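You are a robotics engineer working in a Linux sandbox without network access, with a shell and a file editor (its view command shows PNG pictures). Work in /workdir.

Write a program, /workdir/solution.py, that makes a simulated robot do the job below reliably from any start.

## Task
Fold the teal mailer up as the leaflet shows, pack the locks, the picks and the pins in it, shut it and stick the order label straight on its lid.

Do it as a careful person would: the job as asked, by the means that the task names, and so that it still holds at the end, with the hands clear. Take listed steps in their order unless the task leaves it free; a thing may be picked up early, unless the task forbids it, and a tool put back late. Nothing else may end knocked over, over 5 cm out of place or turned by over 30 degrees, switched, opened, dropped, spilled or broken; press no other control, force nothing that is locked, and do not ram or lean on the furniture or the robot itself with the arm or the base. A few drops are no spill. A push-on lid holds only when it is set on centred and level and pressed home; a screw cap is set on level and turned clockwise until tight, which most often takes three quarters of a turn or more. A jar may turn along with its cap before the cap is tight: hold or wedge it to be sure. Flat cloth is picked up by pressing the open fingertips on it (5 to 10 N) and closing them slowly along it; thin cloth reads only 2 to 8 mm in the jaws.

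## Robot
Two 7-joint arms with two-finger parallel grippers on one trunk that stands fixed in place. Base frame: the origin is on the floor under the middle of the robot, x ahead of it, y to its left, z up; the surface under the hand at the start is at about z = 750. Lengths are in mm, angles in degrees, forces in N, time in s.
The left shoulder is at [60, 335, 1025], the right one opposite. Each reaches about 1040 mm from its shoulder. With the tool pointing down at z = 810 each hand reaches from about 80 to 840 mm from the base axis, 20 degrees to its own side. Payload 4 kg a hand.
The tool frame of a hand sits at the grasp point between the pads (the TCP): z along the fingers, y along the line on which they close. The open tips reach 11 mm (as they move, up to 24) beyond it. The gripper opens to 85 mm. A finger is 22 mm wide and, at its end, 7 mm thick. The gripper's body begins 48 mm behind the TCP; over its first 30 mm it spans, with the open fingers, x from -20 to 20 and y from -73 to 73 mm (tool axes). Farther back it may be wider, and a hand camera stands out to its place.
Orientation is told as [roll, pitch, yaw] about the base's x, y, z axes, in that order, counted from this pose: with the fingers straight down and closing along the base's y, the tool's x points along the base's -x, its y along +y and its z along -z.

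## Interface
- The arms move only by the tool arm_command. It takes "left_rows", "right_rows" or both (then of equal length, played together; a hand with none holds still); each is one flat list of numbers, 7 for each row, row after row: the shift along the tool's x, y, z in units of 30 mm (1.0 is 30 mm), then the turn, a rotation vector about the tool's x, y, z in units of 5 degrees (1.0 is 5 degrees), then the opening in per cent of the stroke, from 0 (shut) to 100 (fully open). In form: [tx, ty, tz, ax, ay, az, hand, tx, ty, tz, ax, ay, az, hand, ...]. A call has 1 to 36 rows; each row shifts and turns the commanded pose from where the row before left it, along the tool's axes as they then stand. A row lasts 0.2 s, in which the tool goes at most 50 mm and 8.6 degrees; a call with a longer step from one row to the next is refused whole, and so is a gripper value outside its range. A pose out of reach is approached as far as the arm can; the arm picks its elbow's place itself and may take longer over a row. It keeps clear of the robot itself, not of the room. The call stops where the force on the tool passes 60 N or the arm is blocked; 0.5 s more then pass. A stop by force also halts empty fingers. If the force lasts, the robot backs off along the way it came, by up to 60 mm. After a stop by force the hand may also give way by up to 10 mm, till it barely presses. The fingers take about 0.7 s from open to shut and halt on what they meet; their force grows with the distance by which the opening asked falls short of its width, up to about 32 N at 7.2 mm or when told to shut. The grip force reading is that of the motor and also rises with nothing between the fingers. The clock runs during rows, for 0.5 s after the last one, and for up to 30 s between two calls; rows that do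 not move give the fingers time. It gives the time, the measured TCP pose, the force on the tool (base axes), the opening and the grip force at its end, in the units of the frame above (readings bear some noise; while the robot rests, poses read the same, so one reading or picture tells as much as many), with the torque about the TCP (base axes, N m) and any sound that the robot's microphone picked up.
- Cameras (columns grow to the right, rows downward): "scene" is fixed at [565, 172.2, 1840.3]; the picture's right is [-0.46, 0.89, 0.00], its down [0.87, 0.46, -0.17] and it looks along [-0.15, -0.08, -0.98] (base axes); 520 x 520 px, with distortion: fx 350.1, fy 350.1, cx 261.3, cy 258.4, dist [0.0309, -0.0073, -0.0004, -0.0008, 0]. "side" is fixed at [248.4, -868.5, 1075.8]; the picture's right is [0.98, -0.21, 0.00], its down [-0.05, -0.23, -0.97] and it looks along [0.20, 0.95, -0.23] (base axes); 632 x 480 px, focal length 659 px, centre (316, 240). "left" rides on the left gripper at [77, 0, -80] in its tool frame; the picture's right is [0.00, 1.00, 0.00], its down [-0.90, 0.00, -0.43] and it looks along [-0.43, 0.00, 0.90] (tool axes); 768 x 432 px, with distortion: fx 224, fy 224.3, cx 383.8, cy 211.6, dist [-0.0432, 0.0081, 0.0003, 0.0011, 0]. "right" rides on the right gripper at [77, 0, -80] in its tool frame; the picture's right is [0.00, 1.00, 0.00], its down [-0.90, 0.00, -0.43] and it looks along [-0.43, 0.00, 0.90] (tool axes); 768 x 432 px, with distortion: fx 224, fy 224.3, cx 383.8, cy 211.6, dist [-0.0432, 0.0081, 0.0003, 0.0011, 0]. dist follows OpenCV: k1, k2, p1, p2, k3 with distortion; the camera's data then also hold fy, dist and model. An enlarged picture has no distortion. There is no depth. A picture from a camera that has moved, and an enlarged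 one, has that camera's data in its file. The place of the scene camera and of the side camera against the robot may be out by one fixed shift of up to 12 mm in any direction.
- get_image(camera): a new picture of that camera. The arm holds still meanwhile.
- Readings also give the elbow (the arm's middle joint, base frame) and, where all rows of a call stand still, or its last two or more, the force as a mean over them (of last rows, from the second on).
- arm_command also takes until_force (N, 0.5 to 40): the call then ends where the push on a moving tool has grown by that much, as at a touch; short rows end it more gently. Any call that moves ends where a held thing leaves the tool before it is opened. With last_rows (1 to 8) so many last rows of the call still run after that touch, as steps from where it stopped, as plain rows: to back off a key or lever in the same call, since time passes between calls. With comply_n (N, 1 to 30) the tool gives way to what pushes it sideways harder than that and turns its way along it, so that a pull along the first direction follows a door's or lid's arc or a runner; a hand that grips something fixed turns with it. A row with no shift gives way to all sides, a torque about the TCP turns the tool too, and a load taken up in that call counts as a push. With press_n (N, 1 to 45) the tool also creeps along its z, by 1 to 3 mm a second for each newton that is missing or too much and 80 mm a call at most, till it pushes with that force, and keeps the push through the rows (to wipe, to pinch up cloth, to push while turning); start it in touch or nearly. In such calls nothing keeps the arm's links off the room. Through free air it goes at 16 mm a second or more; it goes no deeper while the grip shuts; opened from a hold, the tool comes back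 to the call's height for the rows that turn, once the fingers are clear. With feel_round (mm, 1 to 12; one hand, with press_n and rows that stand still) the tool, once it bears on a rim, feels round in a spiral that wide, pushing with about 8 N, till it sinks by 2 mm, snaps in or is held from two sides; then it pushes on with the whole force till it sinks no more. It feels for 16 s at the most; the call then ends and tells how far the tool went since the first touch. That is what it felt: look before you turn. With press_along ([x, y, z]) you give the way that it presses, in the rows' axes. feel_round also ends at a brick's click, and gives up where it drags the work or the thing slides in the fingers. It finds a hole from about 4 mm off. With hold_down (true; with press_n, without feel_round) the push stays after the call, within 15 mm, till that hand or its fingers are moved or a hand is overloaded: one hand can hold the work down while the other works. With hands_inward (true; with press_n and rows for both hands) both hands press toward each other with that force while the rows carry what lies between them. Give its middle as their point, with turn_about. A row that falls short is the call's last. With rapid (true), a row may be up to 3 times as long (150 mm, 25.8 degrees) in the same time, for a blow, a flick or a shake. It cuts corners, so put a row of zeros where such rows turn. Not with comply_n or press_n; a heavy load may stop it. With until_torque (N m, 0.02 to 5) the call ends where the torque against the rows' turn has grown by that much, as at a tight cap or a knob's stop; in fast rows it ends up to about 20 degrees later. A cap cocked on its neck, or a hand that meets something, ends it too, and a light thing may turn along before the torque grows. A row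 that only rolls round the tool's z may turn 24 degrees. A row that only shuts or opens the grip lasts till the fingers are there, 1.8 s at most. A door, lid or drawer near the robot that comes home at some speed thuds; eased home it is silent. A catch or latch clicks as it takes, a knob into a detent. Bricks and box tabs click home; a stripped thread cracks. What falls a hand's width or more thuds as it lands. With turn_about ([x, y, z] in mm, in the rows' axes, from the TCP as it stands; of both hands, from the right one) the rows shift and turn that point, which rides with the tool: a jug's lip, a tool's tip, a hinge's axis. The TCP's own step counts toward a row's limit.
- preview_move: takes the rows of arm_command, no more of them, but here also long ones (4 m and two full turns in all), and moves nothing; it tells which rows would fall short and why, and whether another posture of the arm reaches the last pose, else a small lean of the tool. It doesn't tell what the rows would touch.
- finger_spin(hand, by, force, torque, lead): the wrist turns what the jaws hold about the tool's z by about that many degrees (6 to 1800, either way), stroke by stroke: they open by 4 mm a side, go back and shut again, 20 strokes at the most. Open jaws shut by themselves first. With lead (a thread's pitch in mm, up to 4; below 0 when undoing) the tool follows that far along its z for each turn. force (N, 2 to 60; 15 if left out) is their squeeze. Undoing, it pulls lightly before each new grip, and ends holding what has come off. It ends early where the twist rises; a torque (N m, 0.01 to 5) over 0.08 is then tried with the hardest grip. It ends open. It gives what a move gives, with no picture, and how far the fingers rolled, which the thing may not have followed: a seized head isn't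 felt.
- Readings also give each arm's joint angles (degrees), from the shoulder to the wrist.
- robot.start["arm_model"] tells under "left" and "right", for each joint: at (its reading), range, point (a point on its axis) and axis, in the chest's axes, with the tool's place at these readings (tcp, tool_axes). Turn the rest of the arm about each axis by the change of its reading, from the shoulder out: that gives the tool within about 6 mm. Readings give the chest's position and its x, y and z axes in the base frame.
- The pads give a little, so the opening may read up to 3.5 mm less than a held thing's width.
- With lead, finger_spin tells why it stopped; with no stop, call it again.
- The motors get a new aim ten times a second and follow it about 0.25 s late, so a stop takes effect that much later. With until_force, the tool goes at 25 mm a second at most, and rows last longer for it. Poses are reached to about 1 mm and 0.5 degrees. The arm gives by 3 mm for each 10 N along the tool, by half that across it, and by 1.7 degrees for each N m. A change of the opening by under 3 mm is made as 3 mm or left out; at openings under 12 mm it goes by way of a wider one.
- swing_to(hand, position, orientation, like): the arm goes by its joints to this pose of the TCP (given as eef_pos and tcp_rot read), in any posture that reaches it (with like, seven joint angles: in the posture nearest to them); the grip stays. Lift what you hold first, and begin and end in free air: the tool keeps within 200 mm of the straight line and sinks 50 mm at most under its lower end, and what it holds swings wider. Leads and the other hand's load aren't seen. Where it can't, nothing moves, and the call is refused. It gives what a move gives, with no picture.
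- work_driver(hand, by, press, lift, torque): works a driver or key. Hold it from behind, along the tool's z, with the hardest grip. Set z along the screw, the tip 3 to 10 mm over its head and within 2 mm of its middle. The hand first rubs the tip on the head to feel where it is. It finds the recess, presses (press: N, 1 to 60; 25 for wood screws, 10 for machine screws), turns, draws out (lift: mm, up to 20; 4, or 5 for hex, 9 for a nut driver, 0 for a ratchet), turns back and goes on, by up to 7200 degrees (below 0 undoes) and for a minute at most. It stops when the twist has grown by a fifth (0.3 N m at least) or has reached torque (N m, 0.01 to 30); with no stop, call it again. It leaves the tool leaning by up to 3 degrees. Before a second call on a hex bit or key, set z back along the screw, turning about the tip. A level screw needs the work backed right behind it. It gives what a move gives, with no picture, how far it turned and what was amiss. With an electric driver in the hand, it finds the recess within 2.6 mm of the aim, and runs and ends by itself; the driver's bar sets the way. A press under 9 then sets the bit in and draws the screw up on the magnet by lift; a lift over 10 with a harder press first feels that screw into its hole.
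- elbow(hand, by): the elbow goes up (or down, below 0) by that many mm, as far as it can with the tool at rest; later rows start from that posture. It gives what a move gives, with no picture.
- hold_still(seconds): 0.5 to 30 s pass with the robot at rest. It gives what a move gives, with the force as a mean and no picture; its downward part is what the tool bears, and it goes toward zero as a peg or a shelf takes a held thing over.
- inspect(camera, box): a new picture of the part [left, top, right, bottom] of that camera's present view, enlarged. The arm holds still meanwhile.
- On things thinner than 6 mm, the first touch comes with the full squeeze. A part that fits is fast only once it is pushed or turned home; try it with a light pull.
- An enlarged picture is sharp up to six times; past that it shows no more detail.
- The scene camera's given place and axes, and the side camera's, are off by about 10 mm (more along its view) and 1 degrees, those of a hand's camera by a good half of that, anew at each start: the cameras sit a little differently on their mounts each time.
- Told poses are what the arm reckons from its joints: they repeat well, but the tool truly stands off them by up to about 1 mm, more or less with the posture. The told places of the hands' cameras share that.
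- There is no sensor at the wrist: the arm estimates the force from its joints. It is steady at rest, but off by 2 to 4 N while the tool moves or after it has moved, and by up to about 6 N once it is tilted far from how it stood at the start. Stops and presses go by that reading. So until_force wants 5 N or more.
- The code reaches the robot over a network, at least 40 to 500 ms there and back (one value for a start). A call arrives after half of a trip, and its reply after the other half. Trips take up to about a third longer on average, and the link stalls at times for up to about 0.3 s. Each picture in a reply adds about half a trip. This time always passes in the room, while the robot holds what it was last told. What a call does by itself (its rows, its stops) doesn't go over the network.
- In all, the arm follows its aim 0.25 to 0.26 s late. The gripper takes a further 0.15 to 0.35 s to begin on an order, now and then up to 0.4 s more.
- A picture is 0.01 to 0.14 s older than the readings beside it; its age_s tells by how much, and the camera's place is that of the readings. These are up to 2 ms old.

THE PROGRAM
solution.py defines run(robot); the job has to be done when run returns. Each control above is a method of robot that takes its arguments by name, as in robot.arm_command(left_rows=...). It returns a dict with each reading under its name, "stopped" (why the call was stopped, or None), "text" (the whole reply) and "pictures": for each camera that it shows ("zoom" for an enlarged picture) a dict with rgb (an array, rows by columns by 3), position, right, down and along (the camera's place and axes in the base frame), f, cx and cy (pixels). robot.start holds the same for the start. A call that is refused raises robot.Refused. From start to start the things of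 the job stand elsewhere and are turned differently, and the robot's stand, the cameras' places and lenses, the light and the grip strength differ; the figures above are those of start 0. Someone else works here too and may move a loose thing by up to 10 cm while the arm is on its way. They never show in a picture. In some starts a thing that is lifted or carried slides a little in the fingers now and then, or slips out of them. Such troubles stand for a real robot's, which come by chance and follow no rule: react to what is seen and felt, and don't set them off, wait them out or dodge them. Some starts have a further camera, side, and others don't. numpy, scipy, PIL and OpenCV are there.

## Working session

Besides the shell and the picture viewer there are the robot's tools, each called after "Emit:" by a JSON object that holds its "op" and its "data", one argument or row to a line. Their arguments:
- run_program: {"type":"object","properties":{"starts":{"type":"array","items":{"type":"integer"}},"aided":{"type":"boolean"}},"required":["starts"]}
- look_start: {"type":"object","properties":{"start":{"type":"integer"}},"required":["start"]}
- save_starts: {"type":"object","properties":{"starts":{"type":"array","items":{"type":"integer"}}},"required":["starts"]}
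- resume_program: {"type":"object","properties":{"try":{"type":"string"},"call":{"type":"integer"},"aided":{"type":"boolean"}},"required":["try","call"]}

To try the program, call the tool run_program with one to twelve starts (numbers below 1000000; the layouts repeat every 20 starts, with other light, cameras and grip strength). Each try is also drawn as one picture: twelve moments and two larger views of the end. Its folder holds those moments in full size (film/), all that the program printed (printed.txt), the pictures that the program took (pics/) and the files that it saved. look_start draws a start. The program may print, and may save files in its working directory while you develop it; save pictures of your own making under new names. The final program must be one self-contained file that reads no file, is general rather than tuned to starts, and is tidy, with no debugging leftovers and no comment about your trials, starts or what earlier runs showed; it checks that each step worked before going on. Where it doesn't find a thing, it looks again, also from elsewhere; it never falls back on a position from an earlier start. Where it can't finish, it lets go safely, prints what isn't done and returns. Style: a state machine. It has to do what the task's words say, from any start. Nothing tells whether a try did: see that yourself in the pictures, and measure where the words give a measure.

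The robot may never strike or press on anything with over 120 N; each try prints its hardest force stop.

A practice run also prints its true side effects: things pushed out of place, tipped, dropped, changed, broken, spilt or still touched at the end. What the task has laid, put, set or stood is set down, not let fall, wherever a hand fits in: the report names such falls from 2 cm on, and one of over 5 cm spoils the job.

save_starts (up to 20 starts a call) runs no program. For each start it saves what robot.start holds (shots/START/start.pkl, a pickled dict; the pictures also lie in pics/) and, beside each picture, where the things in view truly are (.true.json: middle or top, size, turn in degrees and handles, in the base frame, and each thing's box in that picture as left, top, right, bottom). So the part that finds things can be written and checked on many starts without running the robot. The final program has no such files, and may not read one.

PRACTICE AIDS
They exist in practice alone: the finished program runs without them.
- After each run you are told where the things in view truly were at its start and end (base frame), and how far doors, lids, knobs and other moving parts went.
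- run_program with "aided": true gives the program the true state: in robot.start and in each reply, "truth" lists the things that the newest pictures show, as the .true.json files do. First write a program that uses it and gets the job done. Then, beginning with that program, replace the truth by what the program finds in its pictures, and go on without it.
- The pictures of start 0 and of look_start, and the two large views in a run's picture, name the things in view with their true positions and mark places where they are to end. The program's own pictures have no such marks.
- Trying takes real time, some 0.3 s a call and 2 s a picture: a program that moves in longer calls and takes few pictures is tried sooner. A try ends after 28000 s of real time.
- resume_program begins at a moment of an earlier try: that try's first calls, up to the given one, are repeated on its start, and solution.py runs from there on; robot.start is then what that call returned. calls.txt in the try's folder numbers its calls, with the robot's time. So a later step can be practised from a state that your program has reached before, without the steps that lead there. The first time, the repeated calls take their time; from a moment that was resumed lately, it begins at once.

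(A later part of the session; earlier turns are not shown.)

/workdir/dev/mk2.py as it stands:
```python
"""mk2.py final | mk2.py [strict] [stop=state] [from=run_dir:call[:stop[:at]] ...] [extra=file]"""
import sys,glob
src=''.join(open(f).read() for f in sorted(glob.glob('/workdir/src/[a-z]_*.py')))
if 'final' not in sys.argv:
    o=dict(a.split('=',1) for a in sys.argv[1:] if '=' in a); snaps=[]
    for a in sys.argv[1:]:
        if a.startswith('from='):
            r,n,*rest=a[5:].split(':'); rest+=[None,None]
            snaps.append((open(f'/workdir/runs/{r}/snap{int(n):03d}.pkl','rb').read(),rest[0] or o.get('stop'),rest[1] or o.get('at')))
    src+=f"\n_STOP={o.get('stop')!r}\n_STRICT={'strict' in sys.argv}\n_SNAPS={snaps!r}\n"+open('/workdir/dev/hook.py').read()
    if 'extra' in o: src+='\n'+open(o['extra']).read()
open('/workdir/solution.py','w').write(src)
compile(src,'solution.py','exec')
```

Emit:
{"op": "resume_program", "data": {
  "try": "088_start1004",
  "call": 162,
  "aided": true
}}

```text
start 1004: the program ran to its end; ended at 578 s after 66 calls; force stops 0; side effects: none; picture: runs/099_start1004/film.png
truly, at the start (base frame, mm): teal mailer middle [489.0, 36.0, 751.0], turned -99.0 degrees; locks middle [543.0, 450.0, 767.0], turned -12.0 degrees; teal mailer inside top [493.0, 35.0, 753.0], turned -99.0 degrees; picks middle [507.0, 315.0, 767.0], turned -10.0 degrees; pins middle [525.0, 383.0, 767.0], turned -19.0 degrees; order label middle [478.0, -306.0, 825.0], turned -90.0 degrees; goods board middle [525.0, 383.0, 754.0], turned -15.0 degrees; teal mailer right outer wall middle [471.0, -79.0, 751.0], turned to -0.0 degrees (shut 90.0, open 0.0); teal mailer right wall top middle [467.0, -109.0, 751.0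], turned to -0.0 degrees (shut 90.0, open 0.0); teal mailer right inner wall middle [462.0, -139.0, 751.0], turned to -0.0 degrees (shut 90.0, open 0.0); teal mailer right front ear middle [396.0, -58.0, 751.0], turned to -0.0 degrees (shut 90.0, open 0.0); teal mailer right back ear middle [549.0, -82.0, 751.0], turned to 0.0 degrees (shut 90.0, open 0.0); teal mailer front wall middle [412.0, 48.0, 751.0], turned to 0.0 degrees (shut 90.0, open 0.0); label cassette middle [720.0, 370.0, 774.0], turned -90.0 degrees; teal mailer left inner wall middle [517.0, 211.0, 751.0], turned to -0.0 degrees (shut 90.0, open 0.0); teal mailer back wall middle [568.0, 24.0, 751.0], turned to -0.0 degrees (shut 90.0, open 0.0)
truly, at the end (base frame, mm): teal mailer middle [416.0, 20.0, 751.0], turned -91.0 degrees; locks middle [543.0, 450.0, 767.0], turned -12.0 degrees; teal mailer inside top [420.0, 20.0, 753.0], turned -91.0 degrees; picks middle [507.0, 315.0, 767.0], turned -10.0 degrees; pins middle [525.0, 383.0, 767.0], turned -19.0 degrees; order label middle [478.0, -306.0, 825.0], turned -90.0 degrees; teal mailer left wall top middle [417.0, 105.0, 806.0], turned to 93.8 degrees (shut 90.0, open 0.0); teal mailer right wall top middle [415.0, -65.0, 806.0], turned to 92.3 degrees (shut 90.0, open 0.0); teal mailer right lid wing middle [491.0, -78.0, 851.0], turned to 0.4 degrees (shut 90.0, open 0.0); teal mailer left lid wing middle [494.0, 116.0, 851.0], turned to -0.7 degrees (shut 90.0, open 0.0); teal mailer left front ear middle [388.0, 106.0, 777.0], turned to 89.4 degrees (shut 90.0, open 0.0); teal mailer left outer wall middle [417.0, 109.0, 779.0], turned to 89.5 degrees (shut 90.0, open 0.0); teal mailer right front ear middle [386.0, -65.0, 777.0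], turned to 89.4 degrees (shut 90.0, open 0.0); teal mailer right outer wall middle [414.0, -68.0, 779.0], turned to 89.5 degrees (shut 90.0, open 0.0); teal mailer left inner wall middle [417.0, 101.0, 779.0], turned to 85.5 degrees (shut 90.0, open 0.0); teal mailer right inner wall middle [415.0, -61.0, 780.0], turned to 86.9 degrees (shut 90.0, open 0.0)
truly, parts that move: teal mailer right outer wall turns from 90 (shut) to 0 (open) degrees: -0 at the start, -0 to 90.4 on the way, 89.5 at the end; teal mailer right wall top turns from 90 (shut) to 0 (open) degrees: -0 at the start, -0 to 94.8 on the way, 92.3 at the end; teal mailer right inner wall turns from 90 (shut) to 0 (open) degrees: -0 at the start, -0 to 108.7 on the way, 86.9 at the end; teal mailer right front ear turns from 90 (shut) to 0 (open) degrees: -0 at the start, -0 to 89.8 on the way, 89.4 at the end; teal mailer right back ear turns from 90 (shut) to 0 (open) degrees: 0 at the start, 0 to 89.8 on the way, 89.4 at the end; teal mailer front wall turns from 90 (shut) to 0 (open) degrees: 0 at the start, 0 to 90.6 on the way, 90.5 at the end; teal mailer left inner wall turns from 90 (shut) to 0 (open) degrees: -0 at the start, -0 to 131.1 on the way, 85.5 at the end; teal mailer back wall turns from 90 (shut) to 0 (open) degrees: -0 at the start, -0 to 88.4 on the way, 88.4 at the end
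Setback in 'roll the left side': the left wall did not lock
```

```bash
cd /workdir; cut -c1-200 runs/099_start1004/log.txt
```

```text
  SEEN mailer 0.84 0.5s err(0.9,0.1;-0.2) Ltop=18/0 Linner=14/27 Rtop=16/28 Rinner=13/0
hold off by [-2.4  8.8  0. ]
truth {'Lwing': 0.4, 'lid': -28.3, 'Rinner': 0.1, 'Lback_ear': 88.3, 'tuck_flap': -0.0, 'back': 77.5, 'Rtop': 28.3, 'Linner': 26.7, 'Ltop': 0.4, 'Louter': 42.0, 'Rfront_ear': 87.2}
== roll the right side #162 t=429 try 0 real=1
#163 hold_lid l[-69 86 93] F(4 -0 10) op3.2 | Rinner=0 Rtop=28 box(1,-1,2;0)
#164 observe r[166 -38 150] | 
  SEEN mailer 0.88 0.4s err(0.6,-0.5;-0.3) Ltop=18/0 Linner=14/27 Rtop=17/28 Rinner=13/0
#166 roll_side r[195 -12 111] | 
#167 roll_side r[185 -12 61] | 
#168 roll_side r[81 -12 15] op17.3/4N | Rfront_ear=89 Rinner=92 Router=89 Rtop=78 back=85
#169 lock_side r[85 -12 15] op9.2/4N | Rinner=109 Rtop=71
#170 lock_side r[85 -14 3] F(-3 2 9) op9.2/4N | Rinner=101 Rtop=80
#171 lock_side r[86 -12 4] | box(1,-2,2;0)
#172 lock_side r[86 -12 66] | 
#173 lock_side r[85 -12 57] F(-0 0 30) | Rinner=85 Rtop=94 front=88 !heard: click
#174 lock_side r[85 -12 90] | box(0,-3,4;0) tilt2
#175 let_go l[-147 109 86] F(5 -3 -2) | box(-1,2,1;0) lid=-28
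#176 observe swr=11 elbow | 
#177 observe l[-167 -40 152] r[165 -38 150] | 
#178 observe l[-164 -42 150] | 
  SEEN mailer 0.84 0.9s err(0.0,-0.3;0.4) Ltop=17/0 Linner=13/27 Rfront_ear=84/89 Rtop=90/94 Rinner=90/85
== roll the left side #180 t=467 try 0 real=97
#181 pinch r[85 -12 87] | back=88
#182 pinch r[86 -12 27] | 
#183 pinch r[85 -12 27] F(-1 1 8) op9.5 | 
#184 observe l[-164 -45 151] | 
  SEEN mailer 0.69 0.4s err(0.1,0.4;0.5) lid=-34/-28 Louter=37/41? Ltop=17/0 Linner=14/27 Rtop=90/95 Rinner=90/86
#186 roll_side l[-195 -12 111] | 
#187 roll_side l[-186 -13 61] | 
#188 roll_side l[-81 -13 14] F(5 -1 2) op18.7/10N swl=-14 | Lfront_ear=90 Linner=131 Louter=90 Ltop=34
#189 lock_side l[-85 -13 14] op12.8/16N | Linner=127 Ltop=47
#190 lock_side l[-86 -13 3] F(1 -1 10) op9.2/6N | Linner=120 Ltop=59
#191 lock_side l[-85 -12 4] | Linner=117 Ltop=45
#192 lock_side l[-85 -12 65] | Lfront_ear=87 Linner=87 Louter=36 Ltop=31
#193 lock_side l[-88 -14 49] F(1 4 14) | Linner=103 Louter=24 Ltop=34
#194 lock_side l[-86 -13 90] | Linner=72 Ltop=29
#195 let_go r[86 -11 89] | 
#196 observe l[-164 -45 149] r[166 -35 150] | Louter=39
  SEEN mailer 0.64 0.7s err(0.5,-2.9;0.2) Louter=34/39 Ltop=90/29 Linner=90/72
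SETBACK the left wall did not lock
#200 free_hands l[-163 -47 149] | 
#201 free_hands r[166 -39 150] | 
#202 observe l[-164 -44 149] r[166 -36 150] | 
  SEEN mailer 0.75 0.6s err(0.1,-2.4;-0.1) Louter=33/39 Ltop=47/29 Linner=57/72
== roll the left side #204 t=518 try 1 real=210
#205 pinch r[85 -12 88] | 
#206 pinch r[85 -12 28] | 
#207 pinch r[85 -12 28] F(0 2 6) op9.5 | 
#208 observe l[-165 -43 149] | box(0,-4,2;0)
  SEEN mailer 0.83 0.3s err(-0.3,-3.7;-1.1) Louter=34/39? Ltop=48/29 Linner=57/72
#210 iron_side l[-190 -12 54] | 
#211 iron_side l[-97 -13 55] | Lfront_ear=89 Louter=88
#212 iron_side l[-91 -13 54] F(-10 1 27) | Lback_ear=96 Lfront_ear=96 Louter=91 Ltop=81 box(4,-4,1;-1)
#213 iron_side wait | Ltop=91
#214 iron_side l[-150 -12 119] | Linner=69 Ltop=49 box(0,-4,2;-1)
#215 roll_side l[-195 -12 111] | 
#216 roll_side l[-186 -12 60] | Louter=52
#217 roll_side l[-84 -12 14] op15.7/0N | Lback_ear=89 Lfront_ear=90 Linner=108 Louter=90 Ltop=65
#218 lock_side l[-86 -12 14] op9.5/6N | Linner=113
#219 lock_side l[-86 -13 3] F(1 1 12) op9.5/7N | Linner=110 Ltop=70
#220 lock_side l[-86 -12 3] | 
#221 lock_side l[-86 -12 65] | 
#222 lock_side l[-85 -13 57] F(3 -3 35) | Linner=86 Ltop=95 !heard: click
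#223 lock_side l[-86 -12 89] | 
#224 let_go r[85 -13 89] | 
#225 observe swl=-10 swr=17 elbow | 
#226 observe l[-165 -39 149] r[166 -40 151] swr=1 | 
  SEEN mailer 0.68 0.7s err(0.9,-3.0;-0.2) Lfront_ear=83/89 Linner=90/86
== pack the locks #228 t=577 try 0 real=360
time 577.1 real=360
```

```bash
cd /workdir; python3 dev/mk2.py final; cp solution.py bak/solution_100.py; cp -r src bak/src_100; awk 'length>120' solution.py | wc -l; wc -l solution.py; grep -n "truth\|open(" solution.py
```

```text
0
1592 solution.py
```

Emit:
{"op": "run_program", "data": {
  "starts": [2012,2013,2014,2015,2016,2017,2018,2019,2020,2021,2024,2028]
}}

```text
start 2012: the program ran to its end; ended at 808 s after 332 calls; force stops 0; side effects: none; picture: runs/100_start2012/film.png
truly, at the start (base frame, mm): teal mailer middle [515.0, 42.0, 751.0], turned -109.0 degrees; locks middle [601.0, 411.0, 767.0], turned -55.0 degrees; teal mailer inside top [519.0, 40.0, 753.0], turned -109.0 degrees; picks middle [482.0, 336.0, 767.0], turned -53.0 degrees; pins middle [541.0, 374.0, 767.0], turned -62.0 degrees; order label middle [541.0, -304.0, 825.0], turned -90.0 degrees; goods board middle [541.0, 374.0, 754.0], turned -58.0 degrees; teal mailer right back ear middle [553.0, -86.0, 751.0], turned to 0.0 degrees (shut 90.0, open 0.0); teal mailer right wall top middle [466.0, -97.0, 751.0], turned to -0.0 degrees (shut 90.0, open 0.0); teal mailer right inner wall middle [456.0, -125.0, 751.0], turned to -0.0 degrees (shut 90.0, open 0.0); teal mailer right outer wall middle [477.0, -68.0, 751.0], turned to -0.0 degrees (shut 90.0, open 0.0); teal mailer right lid wing middle [631.0, -102.0, 751.0], turned to 0.0 degrees (shut 90.0, open 0.0); label feeder middle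 [591.0, -304.0, 787.0], turned -90.0 degrees; teal mailer back wall middle [590.0, 15.0, 751.0], turned to -0.0 degrees (shut 90.0, open 0.0); teal mailer right front ear middle [406.0, -34.0, 751.0], turned to -0.0 degrees (shut 90.0, open 0.0); teal mailer left inner wall middle [574.0, 208.0, 751.0], turned to -0.0 degrees (shut 90.0, open 0.0)
truly, at the end (base frame, mm): teal mailer middle [481.0, 71.0, 751.0], turned -92.0 degrees; locks middle [482.0, 121.0, 761.0], turned 179.0 degrees; teal mailer inside top [485.0, 71.0, 753.0], turned -92.0 degrees; picks middle [477.0, 31.0, 761.0], turned 179.0 degrees; pins middle [484.0, 76.0, 761.0], turned 179.0 degrees; order label middle [483.0, 51.0, 806.0], turned -91.0 degrees; teal mailer left wall top middle [484.0, 156.0, 806.0], turned to 94.0 degrees (shut 90.0, open 0.0); teal mailer right wall top middle [479.0, -14.0, 806.0], turned to 91.9 degrees (shut 90.0, open 0.0); teal mailer left front ear middle [454.0, 157.0, 778.0], turned to 89.4 degrees (shut 90.0, open 0.0); teal mailer right front ear middle [449.0, -13.0, 778.0], turned to 89.4 degrees (shut 90.0, open 0.0); teal mailer left outer wall middle [484.0, 159.0, 779.0], turned to 89.5 degrees (shut 90.0, open 0.0); teal mailer right outer wall middle [479.0, -18.0, 779.0], turned to 89.5 degrees (shut 90.0, open 0.0); teal mailer left lid wing middle [484.0, 147.0, 784.0], turned to 91.5 degrees (shut 90.0, open 0.0); teal mailer left inner wall middle [484.0, 152.0, 779.0], turned to 85.2 degrees (shut 90.0, open 0.0); teal mailer right inner wall middle [479.0, -11.0, 780.0], turned to 87.4 degrees (shut 90.0, open 0.0); teal mailer right lid wing middle [480.0, -2.0, 785.0], turned to 103.3 degrees (shut 90.0, open 0.0)
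truly, parts that move: teal mailer right back ear turns from 90 (shut) to 0 (open) degrees: 0 at the start, -1.3 to 153.3 on the way, 89.4 at the end; teal mailer right wall top turns from 90 (shut) to 0 (open) degrees: -0 at the start, -1.1 to 94.8 on the way, 91.9 at the end; teal mailer right inner wall turns from 90 (shut) to 0 (open) degrees: -0 at the start, -0 to 108.8 on the way, 87.4 at the end; teal mailer right outer wall turns from 90 (shut) to 0 (open) degrees: -0 at the start, -0 to 90.4 on the way, 89.5 at the end; teal mailer right lid wing turns from 90 (shut) to 0 (open) degrees: 0 at the start, -2.7 to 172 on the way, 103.3 at the end; teal mailer back wall turns from 90 (shut) to 0 (open) degrees: -0 at the start, -0 to 136.6 on the way, 91.2 at the end; teal mailer right front ear turns from 90 (shut) to 0 (open) degrees: -0 at the start, -52.4 to 152.1 on the way, 89.4 at the end; teal mailer left inner wall turns from 90 (shut) to 0 (open) degrees: -0 at the start, -0.5 to 107.4 on the way, 85.2 at the end
The mailer is folded, packed, shut and labelled.

start 2013: the program ran to its end; ended at 810 s after 349 calls; force stops 0; side effects: none; picture: runs/100_start2013/film.png
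truly, at the start (base frame, mm): teal mailer middle [528.0, 44.0, 751.0], turned -114.0 degrees; locks middle [555.0, 316.0, 767.0], turned 171.0 degrees; teal mailer inside top [532.0, 42.0, 753.0], turned -114.0 degrees; picks middle [585.0, 453.0, 767.0], turned 173.0 degrees; pins middle [570.0, 384.0, 767.0], turned 164.0 degrees; order label middle [540.0, -350.0, 825.0], turned -90.0 degrees; goods board middle [570.0, 384.0, 754.0], turned 168.0 degrees; teal mailer right wall top middle [468.0, -90.0, 751.0], turned to -0.0 degrees (shut 90.0, open 0.0); teal mailer right outer wall middle [480.0, -62.0, 751.0], turned to -0.0 degrees (shut 90.0, open 0.0); teal mailer right inner wall middle [455.0, -118.0, 751.0], turned to -0.0 degrees (shut 90.0, open 0.0); teal mailer right front ear middle [413.0, -22.0, 751.0], turned to -0.0 degrees (shut 90.0, open 0.0); teal mailer right back ear middle [555.0, -86.0, 751.0], turned to 0.0 degrees (shut 90.0, open 0.0); parcel middle [742.0, 520.0, 785.0], turned -90.0 degrees; teal mailer front wall middle [456.0, 76.0, 751.0], turned to 0.0 degrees (shut 90.0, open 0.0); teal mailer left inner wall middle [600.0, 205.0, 751.0], turned to -0.0 degrees (shut 90.0, open 0.0); teal mailer back wall middle [600.0, 11.0, 751.0], turned to -0.0 degrees (shut 90.0, open 0.0)
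truly, at the end (base frame, mm): teal mailer middle [484.0, 23.0, 751.0], turned -96.0 degrees; locks middle [491.0, 70.0, 761.0], turned -6.0 degrees; teal mailer inside top [488.0, 22.0, 753.0], turned -96.0 degrees; picks middle [469.0, -17.0, 761.0], turned -8.0 degrees; pins middle [486.0, 27.0, 761.0], turned -7.0 degrees; order label middle [486.0, 3.0, 806.0], turned -95.0 degrees; teal mailer right wall top middle [475.0, -62.0, 806.0], turned to 92.3 degrees (shut 90.0, open 0.0); teal mailer left wall top middle [493.0, 107.0, 806.0], turned to 94.1 degrees (shut 90.0, open 0.0); teal mailer left front ear middle [464.0, 111.0, 778.0], turned to 89.4 degrees (shut 90.0, open 0.0); teal mailer right outer wall middle [474.0, -65.0, 779.0], turned to 89.5 degrees (shut 90.0, open 0.0); teal mailer right front ear middle [446.0, -59.0, 778.0], turned to 89.4 degrees (shut 90.0, open 0.0); teal mailer right inner wall middle [475.0, -58.0, 780.0], turned to 86.9 degrees (shut 90.0, open 0.0); teal mailer left outer wall middle [494.0, 111.0, 779.0], turned to 89.5 degrees (shut 90.0, open 0.0); teal mailer right lid wing middle [477.0, -49.0, 785.0], turned to 103.3 degrees (shut 90.0, open 0.0); teal mailer left lid wing middle [493.0, 99.0, 784.0], turned to 91.5 degrees (shut 90.0, open 0.0); teal mailer left inner wall middle [493.0, 104.0, 779.0], turned to 85.1 degrees (shut 90.0, open 0.0)
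truly, parts that move: teal mailer right wall top turns from 90 (shut) to 0 (open) degrees: -0 at the start, -3.4 to 95.2 on the way, 92.3 at the end; teal mailer right outer wall turns from 90 (shut) to 0 (open) degrees: -0 at the start, -0 to 90.4 on the way, 89.5 at the end; teal mailer right inner wall turns from 90 (shut) to 0 (open) degrees: -0 at the start, -0 to 109.1 on the way, 86.9 at the end; teal mailer right front ear turns from 90 (shut) to 0 (open) degrees: -0 at the start, -57.8 to 150.4 on the way, 89.4 at the end; teal mailer right back ear turns from 90 (shut) to 0 (open) degrees: 0 at the start, -1.3 to 155.4 on the way, 89.4 at the end; teal mailer front wall turns from 90 (shut) to 0 (open) degrees: 0 at the start, -0.1 to 154.6 on the way, 89.3 at the end; teal mailer left inner wall turns from 90 (shut) to 0 (open) degrees: -0 at the start, -0 to 110 on the way, 85.1 at the end; teal mailer back wall turns from 90 (shut) to 0 (open) degrees: -0 at the start, -0 to 136.8 on the way, 91.2 at the end
Setback in 'pack the picks': stopped in row 10 (left hand): the held thing left the tool; the commanded pose is now the measured one
The mailer is folded, packed, shut and labelled.

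start 2014: the program ran to its end; ended at 812 s after 333 calls; force stops 0; side effects: none; picture: runs/100_start2014/film.png
truly, at the start (base frame, mm): teal mailer middle [404.0, 34.0, 751.0], turned -76.0 degrees; locks middle [520.0, 345.0, 767.0], turned -95.0 degrees; teal mailer inside top [408.0, 35.0, 753.0], turned -76.0 degrees; picks middle [382.0, 365.0, 767.0], turned -93.0 degrees; pins middle [451.0, 355.0, 767.0], turned -102.0 degrees; order label middle [439.0, -307.0, 825.0], turned -91.0 degrees; goods board middle [451.0, 355.0, 754.0], turned -98.0 degrees; label cassette middle [670.0, 370.0, 774.0], turned -90.0 degrees; parcel middle [642.0, 570.0, 785.0], turned -90.0 degrees; teal mailer left inner wall middle [360.0, 205.0, 751.0], turned to -0.0 degrees (shut 90.0, open 0.0); pencil middle [690.0, 297.0, 753.0], turned -90.0 degrees; teal mailer right front ear middle [356.0, -89.0, 751.0], turned to -0.0 degrees (shut 90.0, open 0.0); teal mailer front wall middle [328.0, 14.0, 751.0], turned to 0.0 degrees (shut 90.0, open 0.0); teal mailer right outer wall middle [433.0, -78.0, 751.0], turned to -0.0 degrees (shut 90.0, open 0.0); teal mailer left lid wing middle [532.0, 167.0, 751.0], turned to 0.0 degrees (shut 90.0, open 0.0); pencil middle [690.0, 273.0, 753.0], turned -90.0 degrees
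truly, at the end (base frame, mm): teal mailer middle [421.0, 68.0, 751.0], turned -94.0 degrees; locks middle [427.0, 117.0, 761.0], turned 173.0 degrees; teal mailer inside top [425.0, 67.0, 753.0], turned -94.0 degrees; picks middle [416.0, 24.0, 761.0], turned 177.0 degrees; pins middle [423.0, 72.0, 761.0], turned 176.0 degrees; order label middle [420.0, 47.0, 806.0], turned -92.0 degrees; teal mailer right wall top middle [415.0, -18.0, 806.0], turned to 92.0 degrees (shut 90.0, open 0.0); teal mailer left wall top middle [426.0, 153.0, 806.0], turned to 94.3 degrees (shut 90.0, open 0.0); teal mailer left front ear middle [397.0, 154.0, 778.0], turned to 89.4 degrees (shut 90.0, open 0.0); teal mailer right outer wall middle [415.0, -21.0, 779.0], turned to 89.5 degrees (shut 90.0, open 0.0); teal mailer right front ear middle [386.0, -15.0, 778.0], turned to 89.4 degrees (shut 90.0, open 0.0); teal mailer left outer wall middle [427.0, 156.0, 779.0], turned to 89.5 degrees (shut 90.0, open 0.0); teal mailer right inner wall middle [415.0, -14.0, 780.0], turned to 87.2 degrees (shut 90.0, open 0.0); teal mailer right lid wing middle [417.0, -5.0, 785.0], turned to 103.2 degrees (shut 90.0, open 0.0); teal mailer left lid wing middle [427.0, 144.0, 784.0], turned to 91.0 degrees (shut 90.0, open 0.0); teal mailer left inner wall middle [426.0, 149.0, 779.0], turned to 84.9 degrees (shut 90.0, open 0.0)
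truly, parts that move: teal mailer left inner wall turns from 90 (shut) to 0 (open) degrees: -0 at the start, -0 to 109.1 on the way, 84.9 at the end; teal mailer right front ear turns from 90 (shut) to 0 (open) degrees: -0 at the start, -59.1 to 151 on the way, 89.4 at the end; teal mailer front wall turns from 90 (shut) to 0 (open) degrees: 0 at the start, 0 to 155 on the way, 89.3 at the end; teal mailer right outer wall turns from 90 (shut) to 0 (open) degrees: -0 at the start, -0 to 90.2 on the way, 89.5 at the end; teal mailer left lid wing turns from 90 (shut) to 0 (open) degrees: 0 at the start, -0.6 to 172 on the way, 91 at the end; teal mailer right wall top turns from 90 (shut) to 0 (open) degrees: -0 at the start, -0 to 94.9 on the way, 92 at the end; teal mailer right inner wall turns from 90 (shut) to 0 (open) degrees: -0 at the start, -0.9 to 109.4 on the way, 87.2 at the end; teal mailer right back ear turns from 90 (shut) to 0 (open) degrees: 0 at the start, 0 to 153.8 on the way, 89.4 at the end
The mailer is folded, packed, shut and labelled.

start 2015: the program ran to its end; ended at 833 s after 350 calls; force stops 0; side effects: none; picture: runs/100_start2015/film.png
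truly, at the start (base frame, mm): teal mailer middle [507.0, 7.0, 751.0], turned -74.0 degrees; locks middle [505.0, 486.0, 767.0], turned 42.0 degrees; teal mailer inside top [511.0, 9.0, 753.0], turned -74.0 degrees; picks middle [593.0, 378.0, 767.0], turned 44.0 degrees; pins middle [549.0, 432.0, 767.0], turned 35.0 degrees; order label middle [544.0, -310.0, 825.0], turned -91.0 degrees; goods board middle [549.0, 432.0, 754.0], turned 39.0 degrees; parcel middle [742.0, 570.0, 785.0], turned -90.0 degrees; teal mailer front wall middle [431.0, -15.0, 751.0], turned to 0.0 degrees (shut 90.0, open 0.0); teal mailer left front ear middle [402.0, 88.0, 751.0], turned to -0.0 degrees (shut 90.0, open 0.0); teal mailer right front ear middle [463.0, -117.0, 751.0], turned to -0.0 degrees (shut 90.0, open 0.0); teal mailer left outer wall middle [474.0, 119.0, 751.0], turned to -0.0 degrees (shut 90.0, open 0.0); teal mailer right outer wall middle [540.0, -104.0, 751.0], turned to -0.0 degrees (shut 90.0, open 0.0); label cassette middle [770.0, 370.0, 774.0], turned -90.0 degrees; teal mailer left wall top middle [465.0, 148.0, 751.0], turned to -0.0 degrees (shut 90.0, open 0.0); teal mailer right wall top middle [549.0, -133.0, 751.0], turned to -0.0 degrees (shut 90.0, open 0.0)
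truly, at the end (base frame, mm): teal mailer middle [486.0, 69.0, 751.0], turned -91.0 degrees; locks middle [486.0, 121.0, 761.0], turned 179.0 degrees; teal mailer inside top [490.0, 69.0, 753.0], turned -91.0 degrees; picks middle [481.0, 29.0, 761.0], turned 179.0 degrees; pins middle [483.0, 76.0, 761.0], turned 179.0 degrees; order label middle [488.0, 48.0, 806.0], turned -91.0 degrees; teal mailer right wall top middle [485.0, -16.0, 806.0], turned to 91.9 degrees (shut 90.0, open 0.0); teal mailer left wall top middle [488.0, 154.0, 806.0], turned to 94.3 degrees (shut 90.0, open 0.0); teal mailer right front ear middle [455.0, -15.0, 778.0], turned to 89.4 degrees (shut 90.0, open 0.0); teal mailer left front ear middle [459.0, 155.0, 778.0], turned to 89.4 degrees (shut 90.0, open 0.0); teal mailer right outer wall middle [485.0, -19.0, 779.0], turned to 89.5 degrees (shut 90.0, open 0.0); teal mailer left outer wall middle [488.0, 158.0, 779.0], turned to 89.5 degrees (shut 90.0, open 0.0); teal mailer right inner wall middle [485.0, -12.0, 780.0], turned to 87.3 degrees (shut 90.0, open 0.0); teal mailer left lid wing middle [489.0, 146.0, 784.0], turned to 90.7 degrees (shut 90.0, open 0.0); teal mailer right lid wing middle [486.0, -3.0, 785.0], turned to 103.3 degrees (shut 90.0, open 0.0); teal mailer left inner wall middle [488.0, 151.0, 779.0], turned to 85.0 degrees (shut 90.0, open 0.0)
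truly, parts that move: teal mailer front wall turns from 90 (shut) to 0 (open) degrees: 0 at the start, 0 to 156.2 on the way, 89.3 at the end; teal mailer left front ear turns from 90 (shut) to 0 (open) degrees: -0 at the start, -63 to 150.3 on the way, 89.4 at the end; teal mailer right front ear turns from 90 (shut) to 0 (open) degrees: -0 at the start, -63 to 150.7 on the way, 89.4 at the end; teal mailer left outer wall turns from 90 (shut) to 0 (open) degrees: -0 at the start, -0 to 90.5 on the way, 89.5 at the end; teal mailer right outer wall turns from 90 (shut) to 0 (open) degrees: -0 at the start, -0 to 90.5 on the way, 89.5 at the end; teal mailer left wall top turns from 90 (shut) to 0 (open) degrees: -0 at the start, -0.2 to 98.8 on the way, 94.3 at the end; teal mailer right wall top turns from 90 (shut) to 0 (open) degrees: -0 at the start, -0.2 to 94.9 on the way, 91.9 at the end; teal mailer back wall turns from 90 (shut) to 0 (open) degrees: -0 at the start, -0 to 135.2 on the way, 91.2 at the end
Setback in 'pack the locks': stopped in row 5 (left hand): the held thing left the tool; the commanded pose is now the measured one
The mailer is folded, packed, shut and labelled.

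start 2016: the program ran to its end; ended at 834 s after 372 calls; force stops 0; side effects: none; picture: runs/100_start2016/film.png
truly, at the start (base frame, mm): teal mailer middle [431.0, -147.0, 751.0], turned -55.0 degrees; locks middle [390.0, 174.0, 767.0], turned 108.0 degrees; teal mailer inside top [435.0, -145.0, 753.0], turned -55.0 degrees; picks middle [525.0, 212.0, 767.0], turned 110.0 degrees; pins middle [457.0, 193.0, 767.0], turned 101.0 degrees; order label middle [442.0, -449.0, 825.0], turned -90.0 degrees; goods board middle [457.0, 193.0, 754.0], turned 105.0 degrees; teal mailer right outer wall middle [499.0, -242.0, 751.0], turned to -0.0 degrees (shut 90.0, open 0.0); teal mailer right wall top middle [517.0, -267.0, 751.0], turned to -0.0 degrees (shut 90.0, open 0.0); teal mailer right front ear middle [430.0, -280.0, 751.0], turned to -0.0 degrees (shut 90.0, open 0.0); teal mailer right inner wall middle [534.0, -292.0, 751.0], turned to -0.0 degrees (shut 90.0, open 0.0); teal mailer left lid wing middle [503.0, 23.0, 751.0], turned to 0.0 degrees (shut 90.0, open 0.0); teal mailer right back ear middle [557.0, -190.0, 751.0], turned to 0.0 degrees (shut 90.0, open 0.0); teal mailer left back ear middle [432.0, -15.0, 751.0], turned to 0.0 degrees (shut 90.0, open 0.0); teal mailer front wall middle [367.0, -193.0, 751.0], turned to 0.0 degrees (shut 90.0, open 0.0); label feeder middle [492.0, -449.0, 787.0], turned -90.0 degrees
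truly, at the end (base frame, mm): teal mailer middle [414.0, -74.0, 751.0], turned -91.0 degrees; locks middle [416.0, -27.0, 761.0], turned -2.0 degrees; teal mailer inside top [418.0, -74.0, 753.0], turned -91.0 degrees; picks middle [407.0, -114.0, 761.0], turned -1.0 degrees; pins middle [413.0, -69.0, 761.0], turned -1.0 degrees; order label middle [415.0, -94.0, 806.0], turned -91.0 degrees; teal mailer right wall top middle [412.0, -159.0, 806.0], turned to 92.3 degrees (shut 90.0, open 0.0); teal mailer left wall top middle [416.0, 11.0, 806.0], turned to 94.3 degrees (shut 90.0, open 0.0); teal mailer right front ear middle [383.0, -158.0, 778.0], turned to 89.4 degrees (shut 90.0, open 0.0); teal mailer left front ear middle [387.0, 12.0, 778.0], turned to 89.4 degrees (shut 90.0, open 0.0); teal mailer right outer wall middle [412.0, -163.0, 779.0], turned to 89.5 degrees (shut 90.0, open 0.0); teal mailer left outer wall middle [416.0, 14.0, 779.0], turned to 89.5 degrees (shut 90.0, open 0.0); teal mailer right inner wall middle [412.0, -156.0, 780.0], turned to 86.9 degrees (shut 90.0, open 0.0); teal mailer right lid wing middle [413.0, -147.0, 785.0], turned to 103.3 degrees (shut 90.0, open 0.0); teal mailer left lid wing middle [417.0, 3.0, 784.0], turned to 90.0 degrees (shut 90.0, open 0.0); teal mailer left inner wall middle [416.0, 7.0, 779.0], turned to 84.9 degrees (shut 90.0, open 0.0)
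truly, parts that move: teal mailer right outer wall turns from 90 (shut) to 0 (open) degrees: -0 at the start, -0 to 90.5 on the way, 89.5 at the end; teal mailer right wall top turns from 90 (shut) to 0 (open) degrees: -0 at the start, -2.9 to 95 on the way, 92.3 at the end; teal mailer right front ear turns from 90 (shut) to 0 (open) degrees: -0 at the start, -53.9 to 152.5 on the way, 89.4 at the end; teal mailer right inner wall turns from 90 (shut) to 0 (open) degrees: -0 at the start, -0 to 106.6 on the way, 86.9 at the end; teal mailer left lid wing turns from 90 (shut) to 0 (open) degrees: 0 at the start, -0.3 to 172 on the way, 90 at the end; teal mailer right back ear turns from 90 (shut) to 0 (open) degrees: 0 at the start, -1.4 to 156.2 on the way, 89.4 at the end; teal mailer left back ear turns from 90 (shut) to 0 (open) degrees: 0 at the start, -1.7 to 153 on the way, 89.5 at the end; teal mailer front wall turns from 90 (shut) to 0 (open) degrees: 0 at the start, 0 to 153.5 on the way, 89.3 at the end
Setback in 'pack the locks': stopped in row 13 (left hand): the held thing left the tool; the commanded pose is now the measured one
Setback in 'pack the pins': stopped in row 6 (left hand): the held thing left the tool; the commanded pose is now the measured one
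The mailer is folded, packed, shut and labelled.

start 2017: the program ran to its end; ended at 878 s after 335 calls; force stops 0; side effects: none; picture: runs/100_start2017/film.png
truly, at the start (base frame, mm): teal mailer middle [344.0, -61.0, 751.0], turned -79.0 degrees; locks middle [348.0, 236.0, 767.0], turned 176.0 degrees; teal mailer inside top [347.0, -61.0, 753.0], turned -79.0 degrees; picks middle [365.0, 375.0, 767.0], turned 178.0 degrees; pins middle [357.0, 305.0, 767.0], turned 169.0 degrees; order label middle [341.0, -410.0, 825.0], turned -89.0 degrees; label cassette middle [570.0, 270.0, 774.0], turned -90.0 degrees; pencil middle [590.0, 197.0, 753.0], turned -90.0 degrees; teal mailer right back ear middle [440.0, -152.0, 751.0], turned to 0.0 degrees (shut 90.0, open 0.0); pencil middle [590.0, 173.0, 753.0], turned -90.0 degrees; teal mailer right lid wing middle [516.0, -127.0, 751.0], turned to 0.0 degrees (shut 90.0, open 0.0); teal mailer back wall middle [421.0, -46.0, 751.0], turned to -0.0 degrees (shut 90.0, open 0.0); pencil middle [590.0, 149.0, 753.0], turned -90.0 degrees; goods board middle [357.0, 305.0, 754.0], turned 173.0 degrees; teal mailer right outer wall middle [365.0, -175.0, 751.0], turned to -0.0 degrees (shut 90.0, open 0.0); teal mailer lid middle [497.0, -32.0, 751.0], turned to -0.0 degrees (shut 90.0, open 0.0)
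truly, at the end (base frame, mm): teal mailer middle [384.0, -36.0, 751.0], turned -89.0 degrees; locks middle [379.0, 13.0, 761.0], turned 1.0 degrees; teal mailer inside top [388.0, -36.0, 753.0], turned -89.0 degrees; picks middle [383.0, -77.0, 761.0], turned 1.0 degrees; pins middle [385.0, -31.0, 761.0], turned 1.0 degrees; order label middle [385.0, -57.0, 806.0], turned -89.0 degrees; teal mailer left wall top middle [383.0, 49.0, 806.0], turned to 94.1 degrees (shut 90.0, open 0.0); teal mailer right wall top middle [386.0, -121.0, 806.0], turned to 92.4 degrees (shut 90.0, open 0.0); teal mailer right front ear middle [356.0, -122.0, 778.0], turned to 89.4 degrees (shut 90.0, open 0.0); teal mailer left front ear middle [353.0, 48.0, 778.0], turned to 89.4 degrees (shut 90.0, open 0.0); teal mailer left outer wall middle [383.0, 52.0, 779.0], turned to 89.5 degrees (shut 90.0, open 0.0); teal mailer right outer wall middle [386.0, -125.0, 779.0], turned to 89.5 degrees (shut 90.0, open 0.0); teal mailer left lid wing middle [384.0, 40.0, 784.0], turned to 93.2 degrees (shut 90.0, open 0.0); teal mailer left inner wall middle [383.0, 45.0, 779.0], turned to 85.1 degrees (shut 90.0, open 0.0); teal mailer right inner wall middle [386.0, -118.0, 780.0], turned to 86.9 degrees (shut 90.0, open 0.0); teal mailer right lid wing middle [386.0, -109.0, 785.0], turned to 103.3 degrees (shut 90.0, open 0.0)
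truly, parts that move: teal mailer right back ear turns from 90 (shut) to 0 (open) degrees: 0 at the start, -1.4 to 153.3 on the way, 89.4 at the end; teal mailer right lid wing turns from 90 (shut) to 0 (open) degrees: 0 at the start, 0 to 172 on the way, 103.3 at the end; teal mailer back wall turns from 90 (shut) to 0 (open) degrees: -0 at the start, -0 to 135.7 on the way, 91.2 at the end; teal mailer right outer wall turns from 90 (shut) to 0 (open) degrees: -0 at the start, -0 to 90.5 on the way, 89.5 at the end; teal mailer lid turns from 90 (shut) to 0 (open) degrees: -0 at the start, -74.1 to 94.4 on the way, 91.5 at the end; teal mailer right wall top turns from 90 (shut) to 0 (open) degrees: -0 at the start, -0.9 to 95.3 on the way, 92.4 at the end; teal mailer right inner wall turns from 90 (shut) to 0 (open) degrees: -0 at the start, -0 to 106.6 on the way, 86.9 at the end; teal mailer left back ear turns from 90 (shut) to 0 (open) degrees: 0 at the start, -1.7 to 150.2 on the way, 89.5 at the end
The mailer is folded, packed, shut and labelled.

start 2018: the program ran to its end; ended at 837 s after 339 calls; force stops 0; side effects: none; picture: runs/100_start2018/film.png
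truly, at the start (base frame, mm): teal mailer middle [354.0, -87.0, 751.0], turned -83.0 degrees; locks middle [486.0, 220.0, 767.0], turned -88.0 degrees; teal mailer inside top [358.0, -87.0, 753.0], turned -83.0 degrees; picks middle [346.0, 223.0, 767.0], turned -86.0 degrees; pins middle [416.0, 222.0, 767.0], turned -95.0 degrees; order label middle [403.0, -459.0, 825.0], turned -90.0 degrees; goods board middle [416.0, 222.0, 754.0], turned -91.0 degrees; teal mailer right back ear middle [444.0, -184.0, 751.0], turned to 0.0 degrees (shut 90.0, open 0.0); teal mailer right outer wall middle [369.0, -202.0, 751.0], turned to -0.0 degrees (shut 90.0, open 0.0); teal mailer right wall top middle [372.0, -233.0, 751.0], turned to -0.0 degrees (shut 90.0, open 0.0); teal mailer right inner wall middle [376.0, -263.0, 751.0], turned to -0.0 degrees (shut 90.0, open 0.0); teal mailer left inner wall middle [332.0, 88.0, 751.0], turned to 0.0 degrees (shut 90.0, open 0.0); teal mailer right lid wing middle [522.0, -164.0, 751.0], turned to 0.0 degrees (shut 90.0, open 0.0); teal mailer left back ear middle [417.0, 29.0, 751.0], turned to 0.0 degrees (shut 90.0, open 0.0); teal mailer left wall top middle [335.0, 58.0, 751.0], turned to -0.0 degrees (shut 90.0, open 0.0); teal mailer back wall middle [432.0, -77.0, 751.0], turned to -0.0 degrees (shut 90.0, open 0.0)
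truly, at the end (base frame, mm): teal mailer middle [414.0, -86.0, 751.0], turned -91.0 degrees; locks middle [416.0, -37.0, 761.0], turned 179.0 degrees; teal mailer inside top [418.0, -86.0, 753.0], turned -91.0 degrees; picks middle [412.0, -126.0, 761.0], turned 179.0 degrees; pins middle [417.0, -81.0, 761.0], turned 180.0 degrees; order label middle [415.0, -105.0, 806.0], turned -90.0 degrees; teal mailer right wall top middle [413.0, -171.0, 806.0], turned to 92.2 degrees (shut 90.0, open 0.0); teal mailer left wall top middle [415.0, -1.0, 806.0], turned to 94.1 degrees (shut 90.0, open 0.0); teal mailer right front ear middle [383.0, -171.0, 778.0], turned to 89.4 degrees (shut 90.0, open 0.0); teal mailer right outer wall middle [413.0, -174.0, 779.0], turned to 89.5 degrees (shut 90.0, open 0.0); teal mailer left front ear middle [386.0, 0.0, 778.0], turned to 89.4 degrees (shut 90.0, open 0.0); teal mailer left outer wall middle [415.0, 3.0, 779.0], turned to 89.5 degrees (shut 90.0, open 0.0); teal mailer right inner wall middle [413.0, -167.0, 780.0], turned to 87.1 degrees (shut 90.0, open 0.0); teal mailer right lid wing middle [414.0, -158.0, 785.0], turned to 103.3 degrees (shut 90.0, open 0.0); teal mailer left lid wing middle [416.0, -9.0, 784.0], turned to 91.4 degrees (shut 90.0, open 0.0); teal mailer left inner wall middle [415.0, -5.0, 779.0], turned to 85.1 degrees (shut 90.0, open 0.0)
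truly, parts that move: teal mailer right back ear turns from 90 (shut) to 0 (open) degrees: 0 at the start, -0.4 to 151.6 on the way, 89.4 at the end; teal mailer right outer wall turns from 90 (shut) to 0 (open) degrees: -0 at the start, -0 to 90.4 on the way, 89.5 at the end; teal mailer right wall top turns from 90 (shut) to 0 (open) degrees: -0 at the start, -0 to 95 on the way, 92.2 at the end; teal mailer right inner wall turns from 90 (shut) to 0 (open) degrees: -0 at the start, -1.9 to 110 on the way, 87.1 at the end; teal mailer left inner wall turns from 90 (shut) to 0 (open) degrees: 0 at the start, 0 to 108.6 on the way, 85.1 at the end; teal mailer right lid wing turns from 90 (shut) to 0 (open) degrees: 0 at the start, -0.8 to 172 on the way, 103.3 at the end; teal mailer left back ear turns from 90 (shut) to 0 (open) degrees: 0 at the start, -0.4 to 152.3 on the way, 89.5 at the end; teal mailer left wall top turns from 90 (shut) to 0 (open) degrees: -0 at the start, -3.3 to 98 on the way, 94.1 at the end
The mailer is folded, packed, shut and labelled.

start 2019: the program ran to its end; ended at 842 s after 367 calls; force stops 1, the hardest at 60 N; side effects: none; picture: runs/100_start2019/film.png
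truly, at the start (base frame, mm): teal mailer middle [444.0, 104.0, 751.0], turned -87.0 degrees; locks middle [397.0, 364.0, 767.0], turned 178.0 degrees; teal mailer inside top [448.0, 104.0, 753.0], turned -87.0 degrees; picks middle [410.0, 503.0, 767.0], turned 180.0 degrees; pins middle [403.0, 434.0, 767.0], turned 171.0 degrees; order label middle [414.0, -251.0, 825.0], turned -90.0 degrees; teal mailer right front ear middle [373.0, -8.0, 751.0], turned to -0.0 degrees (shut 90.0, open 0.0); teal mailer right outer wall middle [451.0, -12.0, 751.0], turned to -0.0 degrees (shut 90.0, open 0.0); teal mailer right wall top middle [453.0, -43.0, 751.0], turned to -0.0 degrees (shut 90.0, open 0.0); teal mailer right inner wall middle [455.0, -73.0, 751.0], turned to -0.0 degrees (shut 90.0, open 0.0); teal mailer front wall middle [366.0, 99.0, 751.0], turned to 0.0 degrees (shut 90.0, open 0.0); parcel middle [642.0, 620.0, 785.0], turned -90.0 degrees; teal mailer right back ear middle [528.0, 1.0, 751.0], turned to 0.0 degrees (shut 90.0, open 0.0); goods board middle [403.0, 434.0, 754.0], turned 175.0 degrees; teal mailer back wall middle [523.0, 108.0, 751.0], turned to -0.0 degrees (shut 90.0, open 0.0); label feeder middle [464.0, -251.0, 787.0], turned -90.0 degrees
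truly, at the end (base frame, mm): teal mailer middle [417.0, 122.0, 751.0], turned -95.0 degrees; locks middle [424.0, 169.0, 761.0], turned -4.0 degrees; teal mailer inside top [421.0, 122.0, 753.0], turned -95.0 degrees; picks middle [412.0, 82.0, 761.0], turned -5.0 degrees; pins middle [419.0, 127.0, 761.0], turned -5.0 degrees; order label middle [418.0, 103.0, 806.0], turned -93.0 degrees; teal mailer right wall top middle [410.0, 37.0, 806.0], turned to 91.6 degrees (shut 90.0, open 0.0); teal mailer left wall top middle [424.0, 207.0, 806.0], turned to 94.2 degrees (shut 90.0, open 0.0); teal mailer left front ear middle [395.0, 209.0, 778.0], turned to 89.4 degrees (shut 90.0, open 0.0); teal mailer right outer wall middle [410.0, 34.0, 779.0], turned to 89.5 degrees (shut 90.0, open 0.0); teal mailer right front ear middle [381.0, 40.0, 778.0], turned to 89.4 degrees (shut 90.0, open 0.0); teal mailer right inner wall middle [410.0, 41.0, 780.0], turned to 87.7 degrees (shut 90.0, open 0.0); teal mailer left outer wall middle [424.0, 210.0, 779.0], turned to 89.5 degrees (shut 90.0, open 0.0); teal mailer right lid wing middle [412.0, 50.0, 785.0], turned to 103.3 degrees (shut 90.0, open 0.0); teal mailer left lid wing middle [424.0, 198.0, 784.0], turned to 92.0 degrees (shut 90.0, open 0.0); teal mailer left inner wall middle [424.0, 203.0, 779.0], turned to 85.0 degrees (shut 90.0, open 0.0)
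truly, parts that move: teal mailer right front ear turns from 90 (shut) to 0 (open) degrees: -0 at the start, -59.9 to 151.9 on the way, 89.4 at the end; teal mailer right outer wall turns from 90 (shut) to 0 (open) degrees: -0 at the start, -0 to 90.1 on the way, 89.5 at the end; teal mailer right wall top turns from 90 (shut) to 0 (open) degrees: -0 at the start, -0 to 95 on the way, 91.6 at the end; teal mailer right inner wall turns from 90 (shut) to 0 (open) degrees: -0 at the start, -0 to 108.1 on the way, 87.7 at the end; teal mailer front wall turns from 90 (shut) to 0 (open) degrees: 0 at the start, 0 to 155.3 on the way, 89.3 at the end; teal mailer right back ear turns from 90 (shut) to 0 (open) degrees: 0 at the start, -0.6 to 156.3 on the way, 89.4 at the end; teal mailer back wall turns from 90 (shut) to 0 (open) degrees: -0 at the start, -0 to 134.7 on the way, 91.2 at the end; teal mailer left back ear turns from 90 (shut) to 0 (open) degrees: 0 at the start, -0.6 to 152.2 on the way, 89.4 at the end
Setback in 'roll the left side': stopped in row 6 (left hand): the force on the tool passed its limit at 60 N (the readings are from after the stop); the commanded pose is now the measured one
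The mailer is folded, packed, shut and labelled.

start 2020: the program ran to its end; ended at 847 s after 350 calls; force stops 1, the hardest at 60 N; side effects: none; picture: runs/100_start2020/film.png
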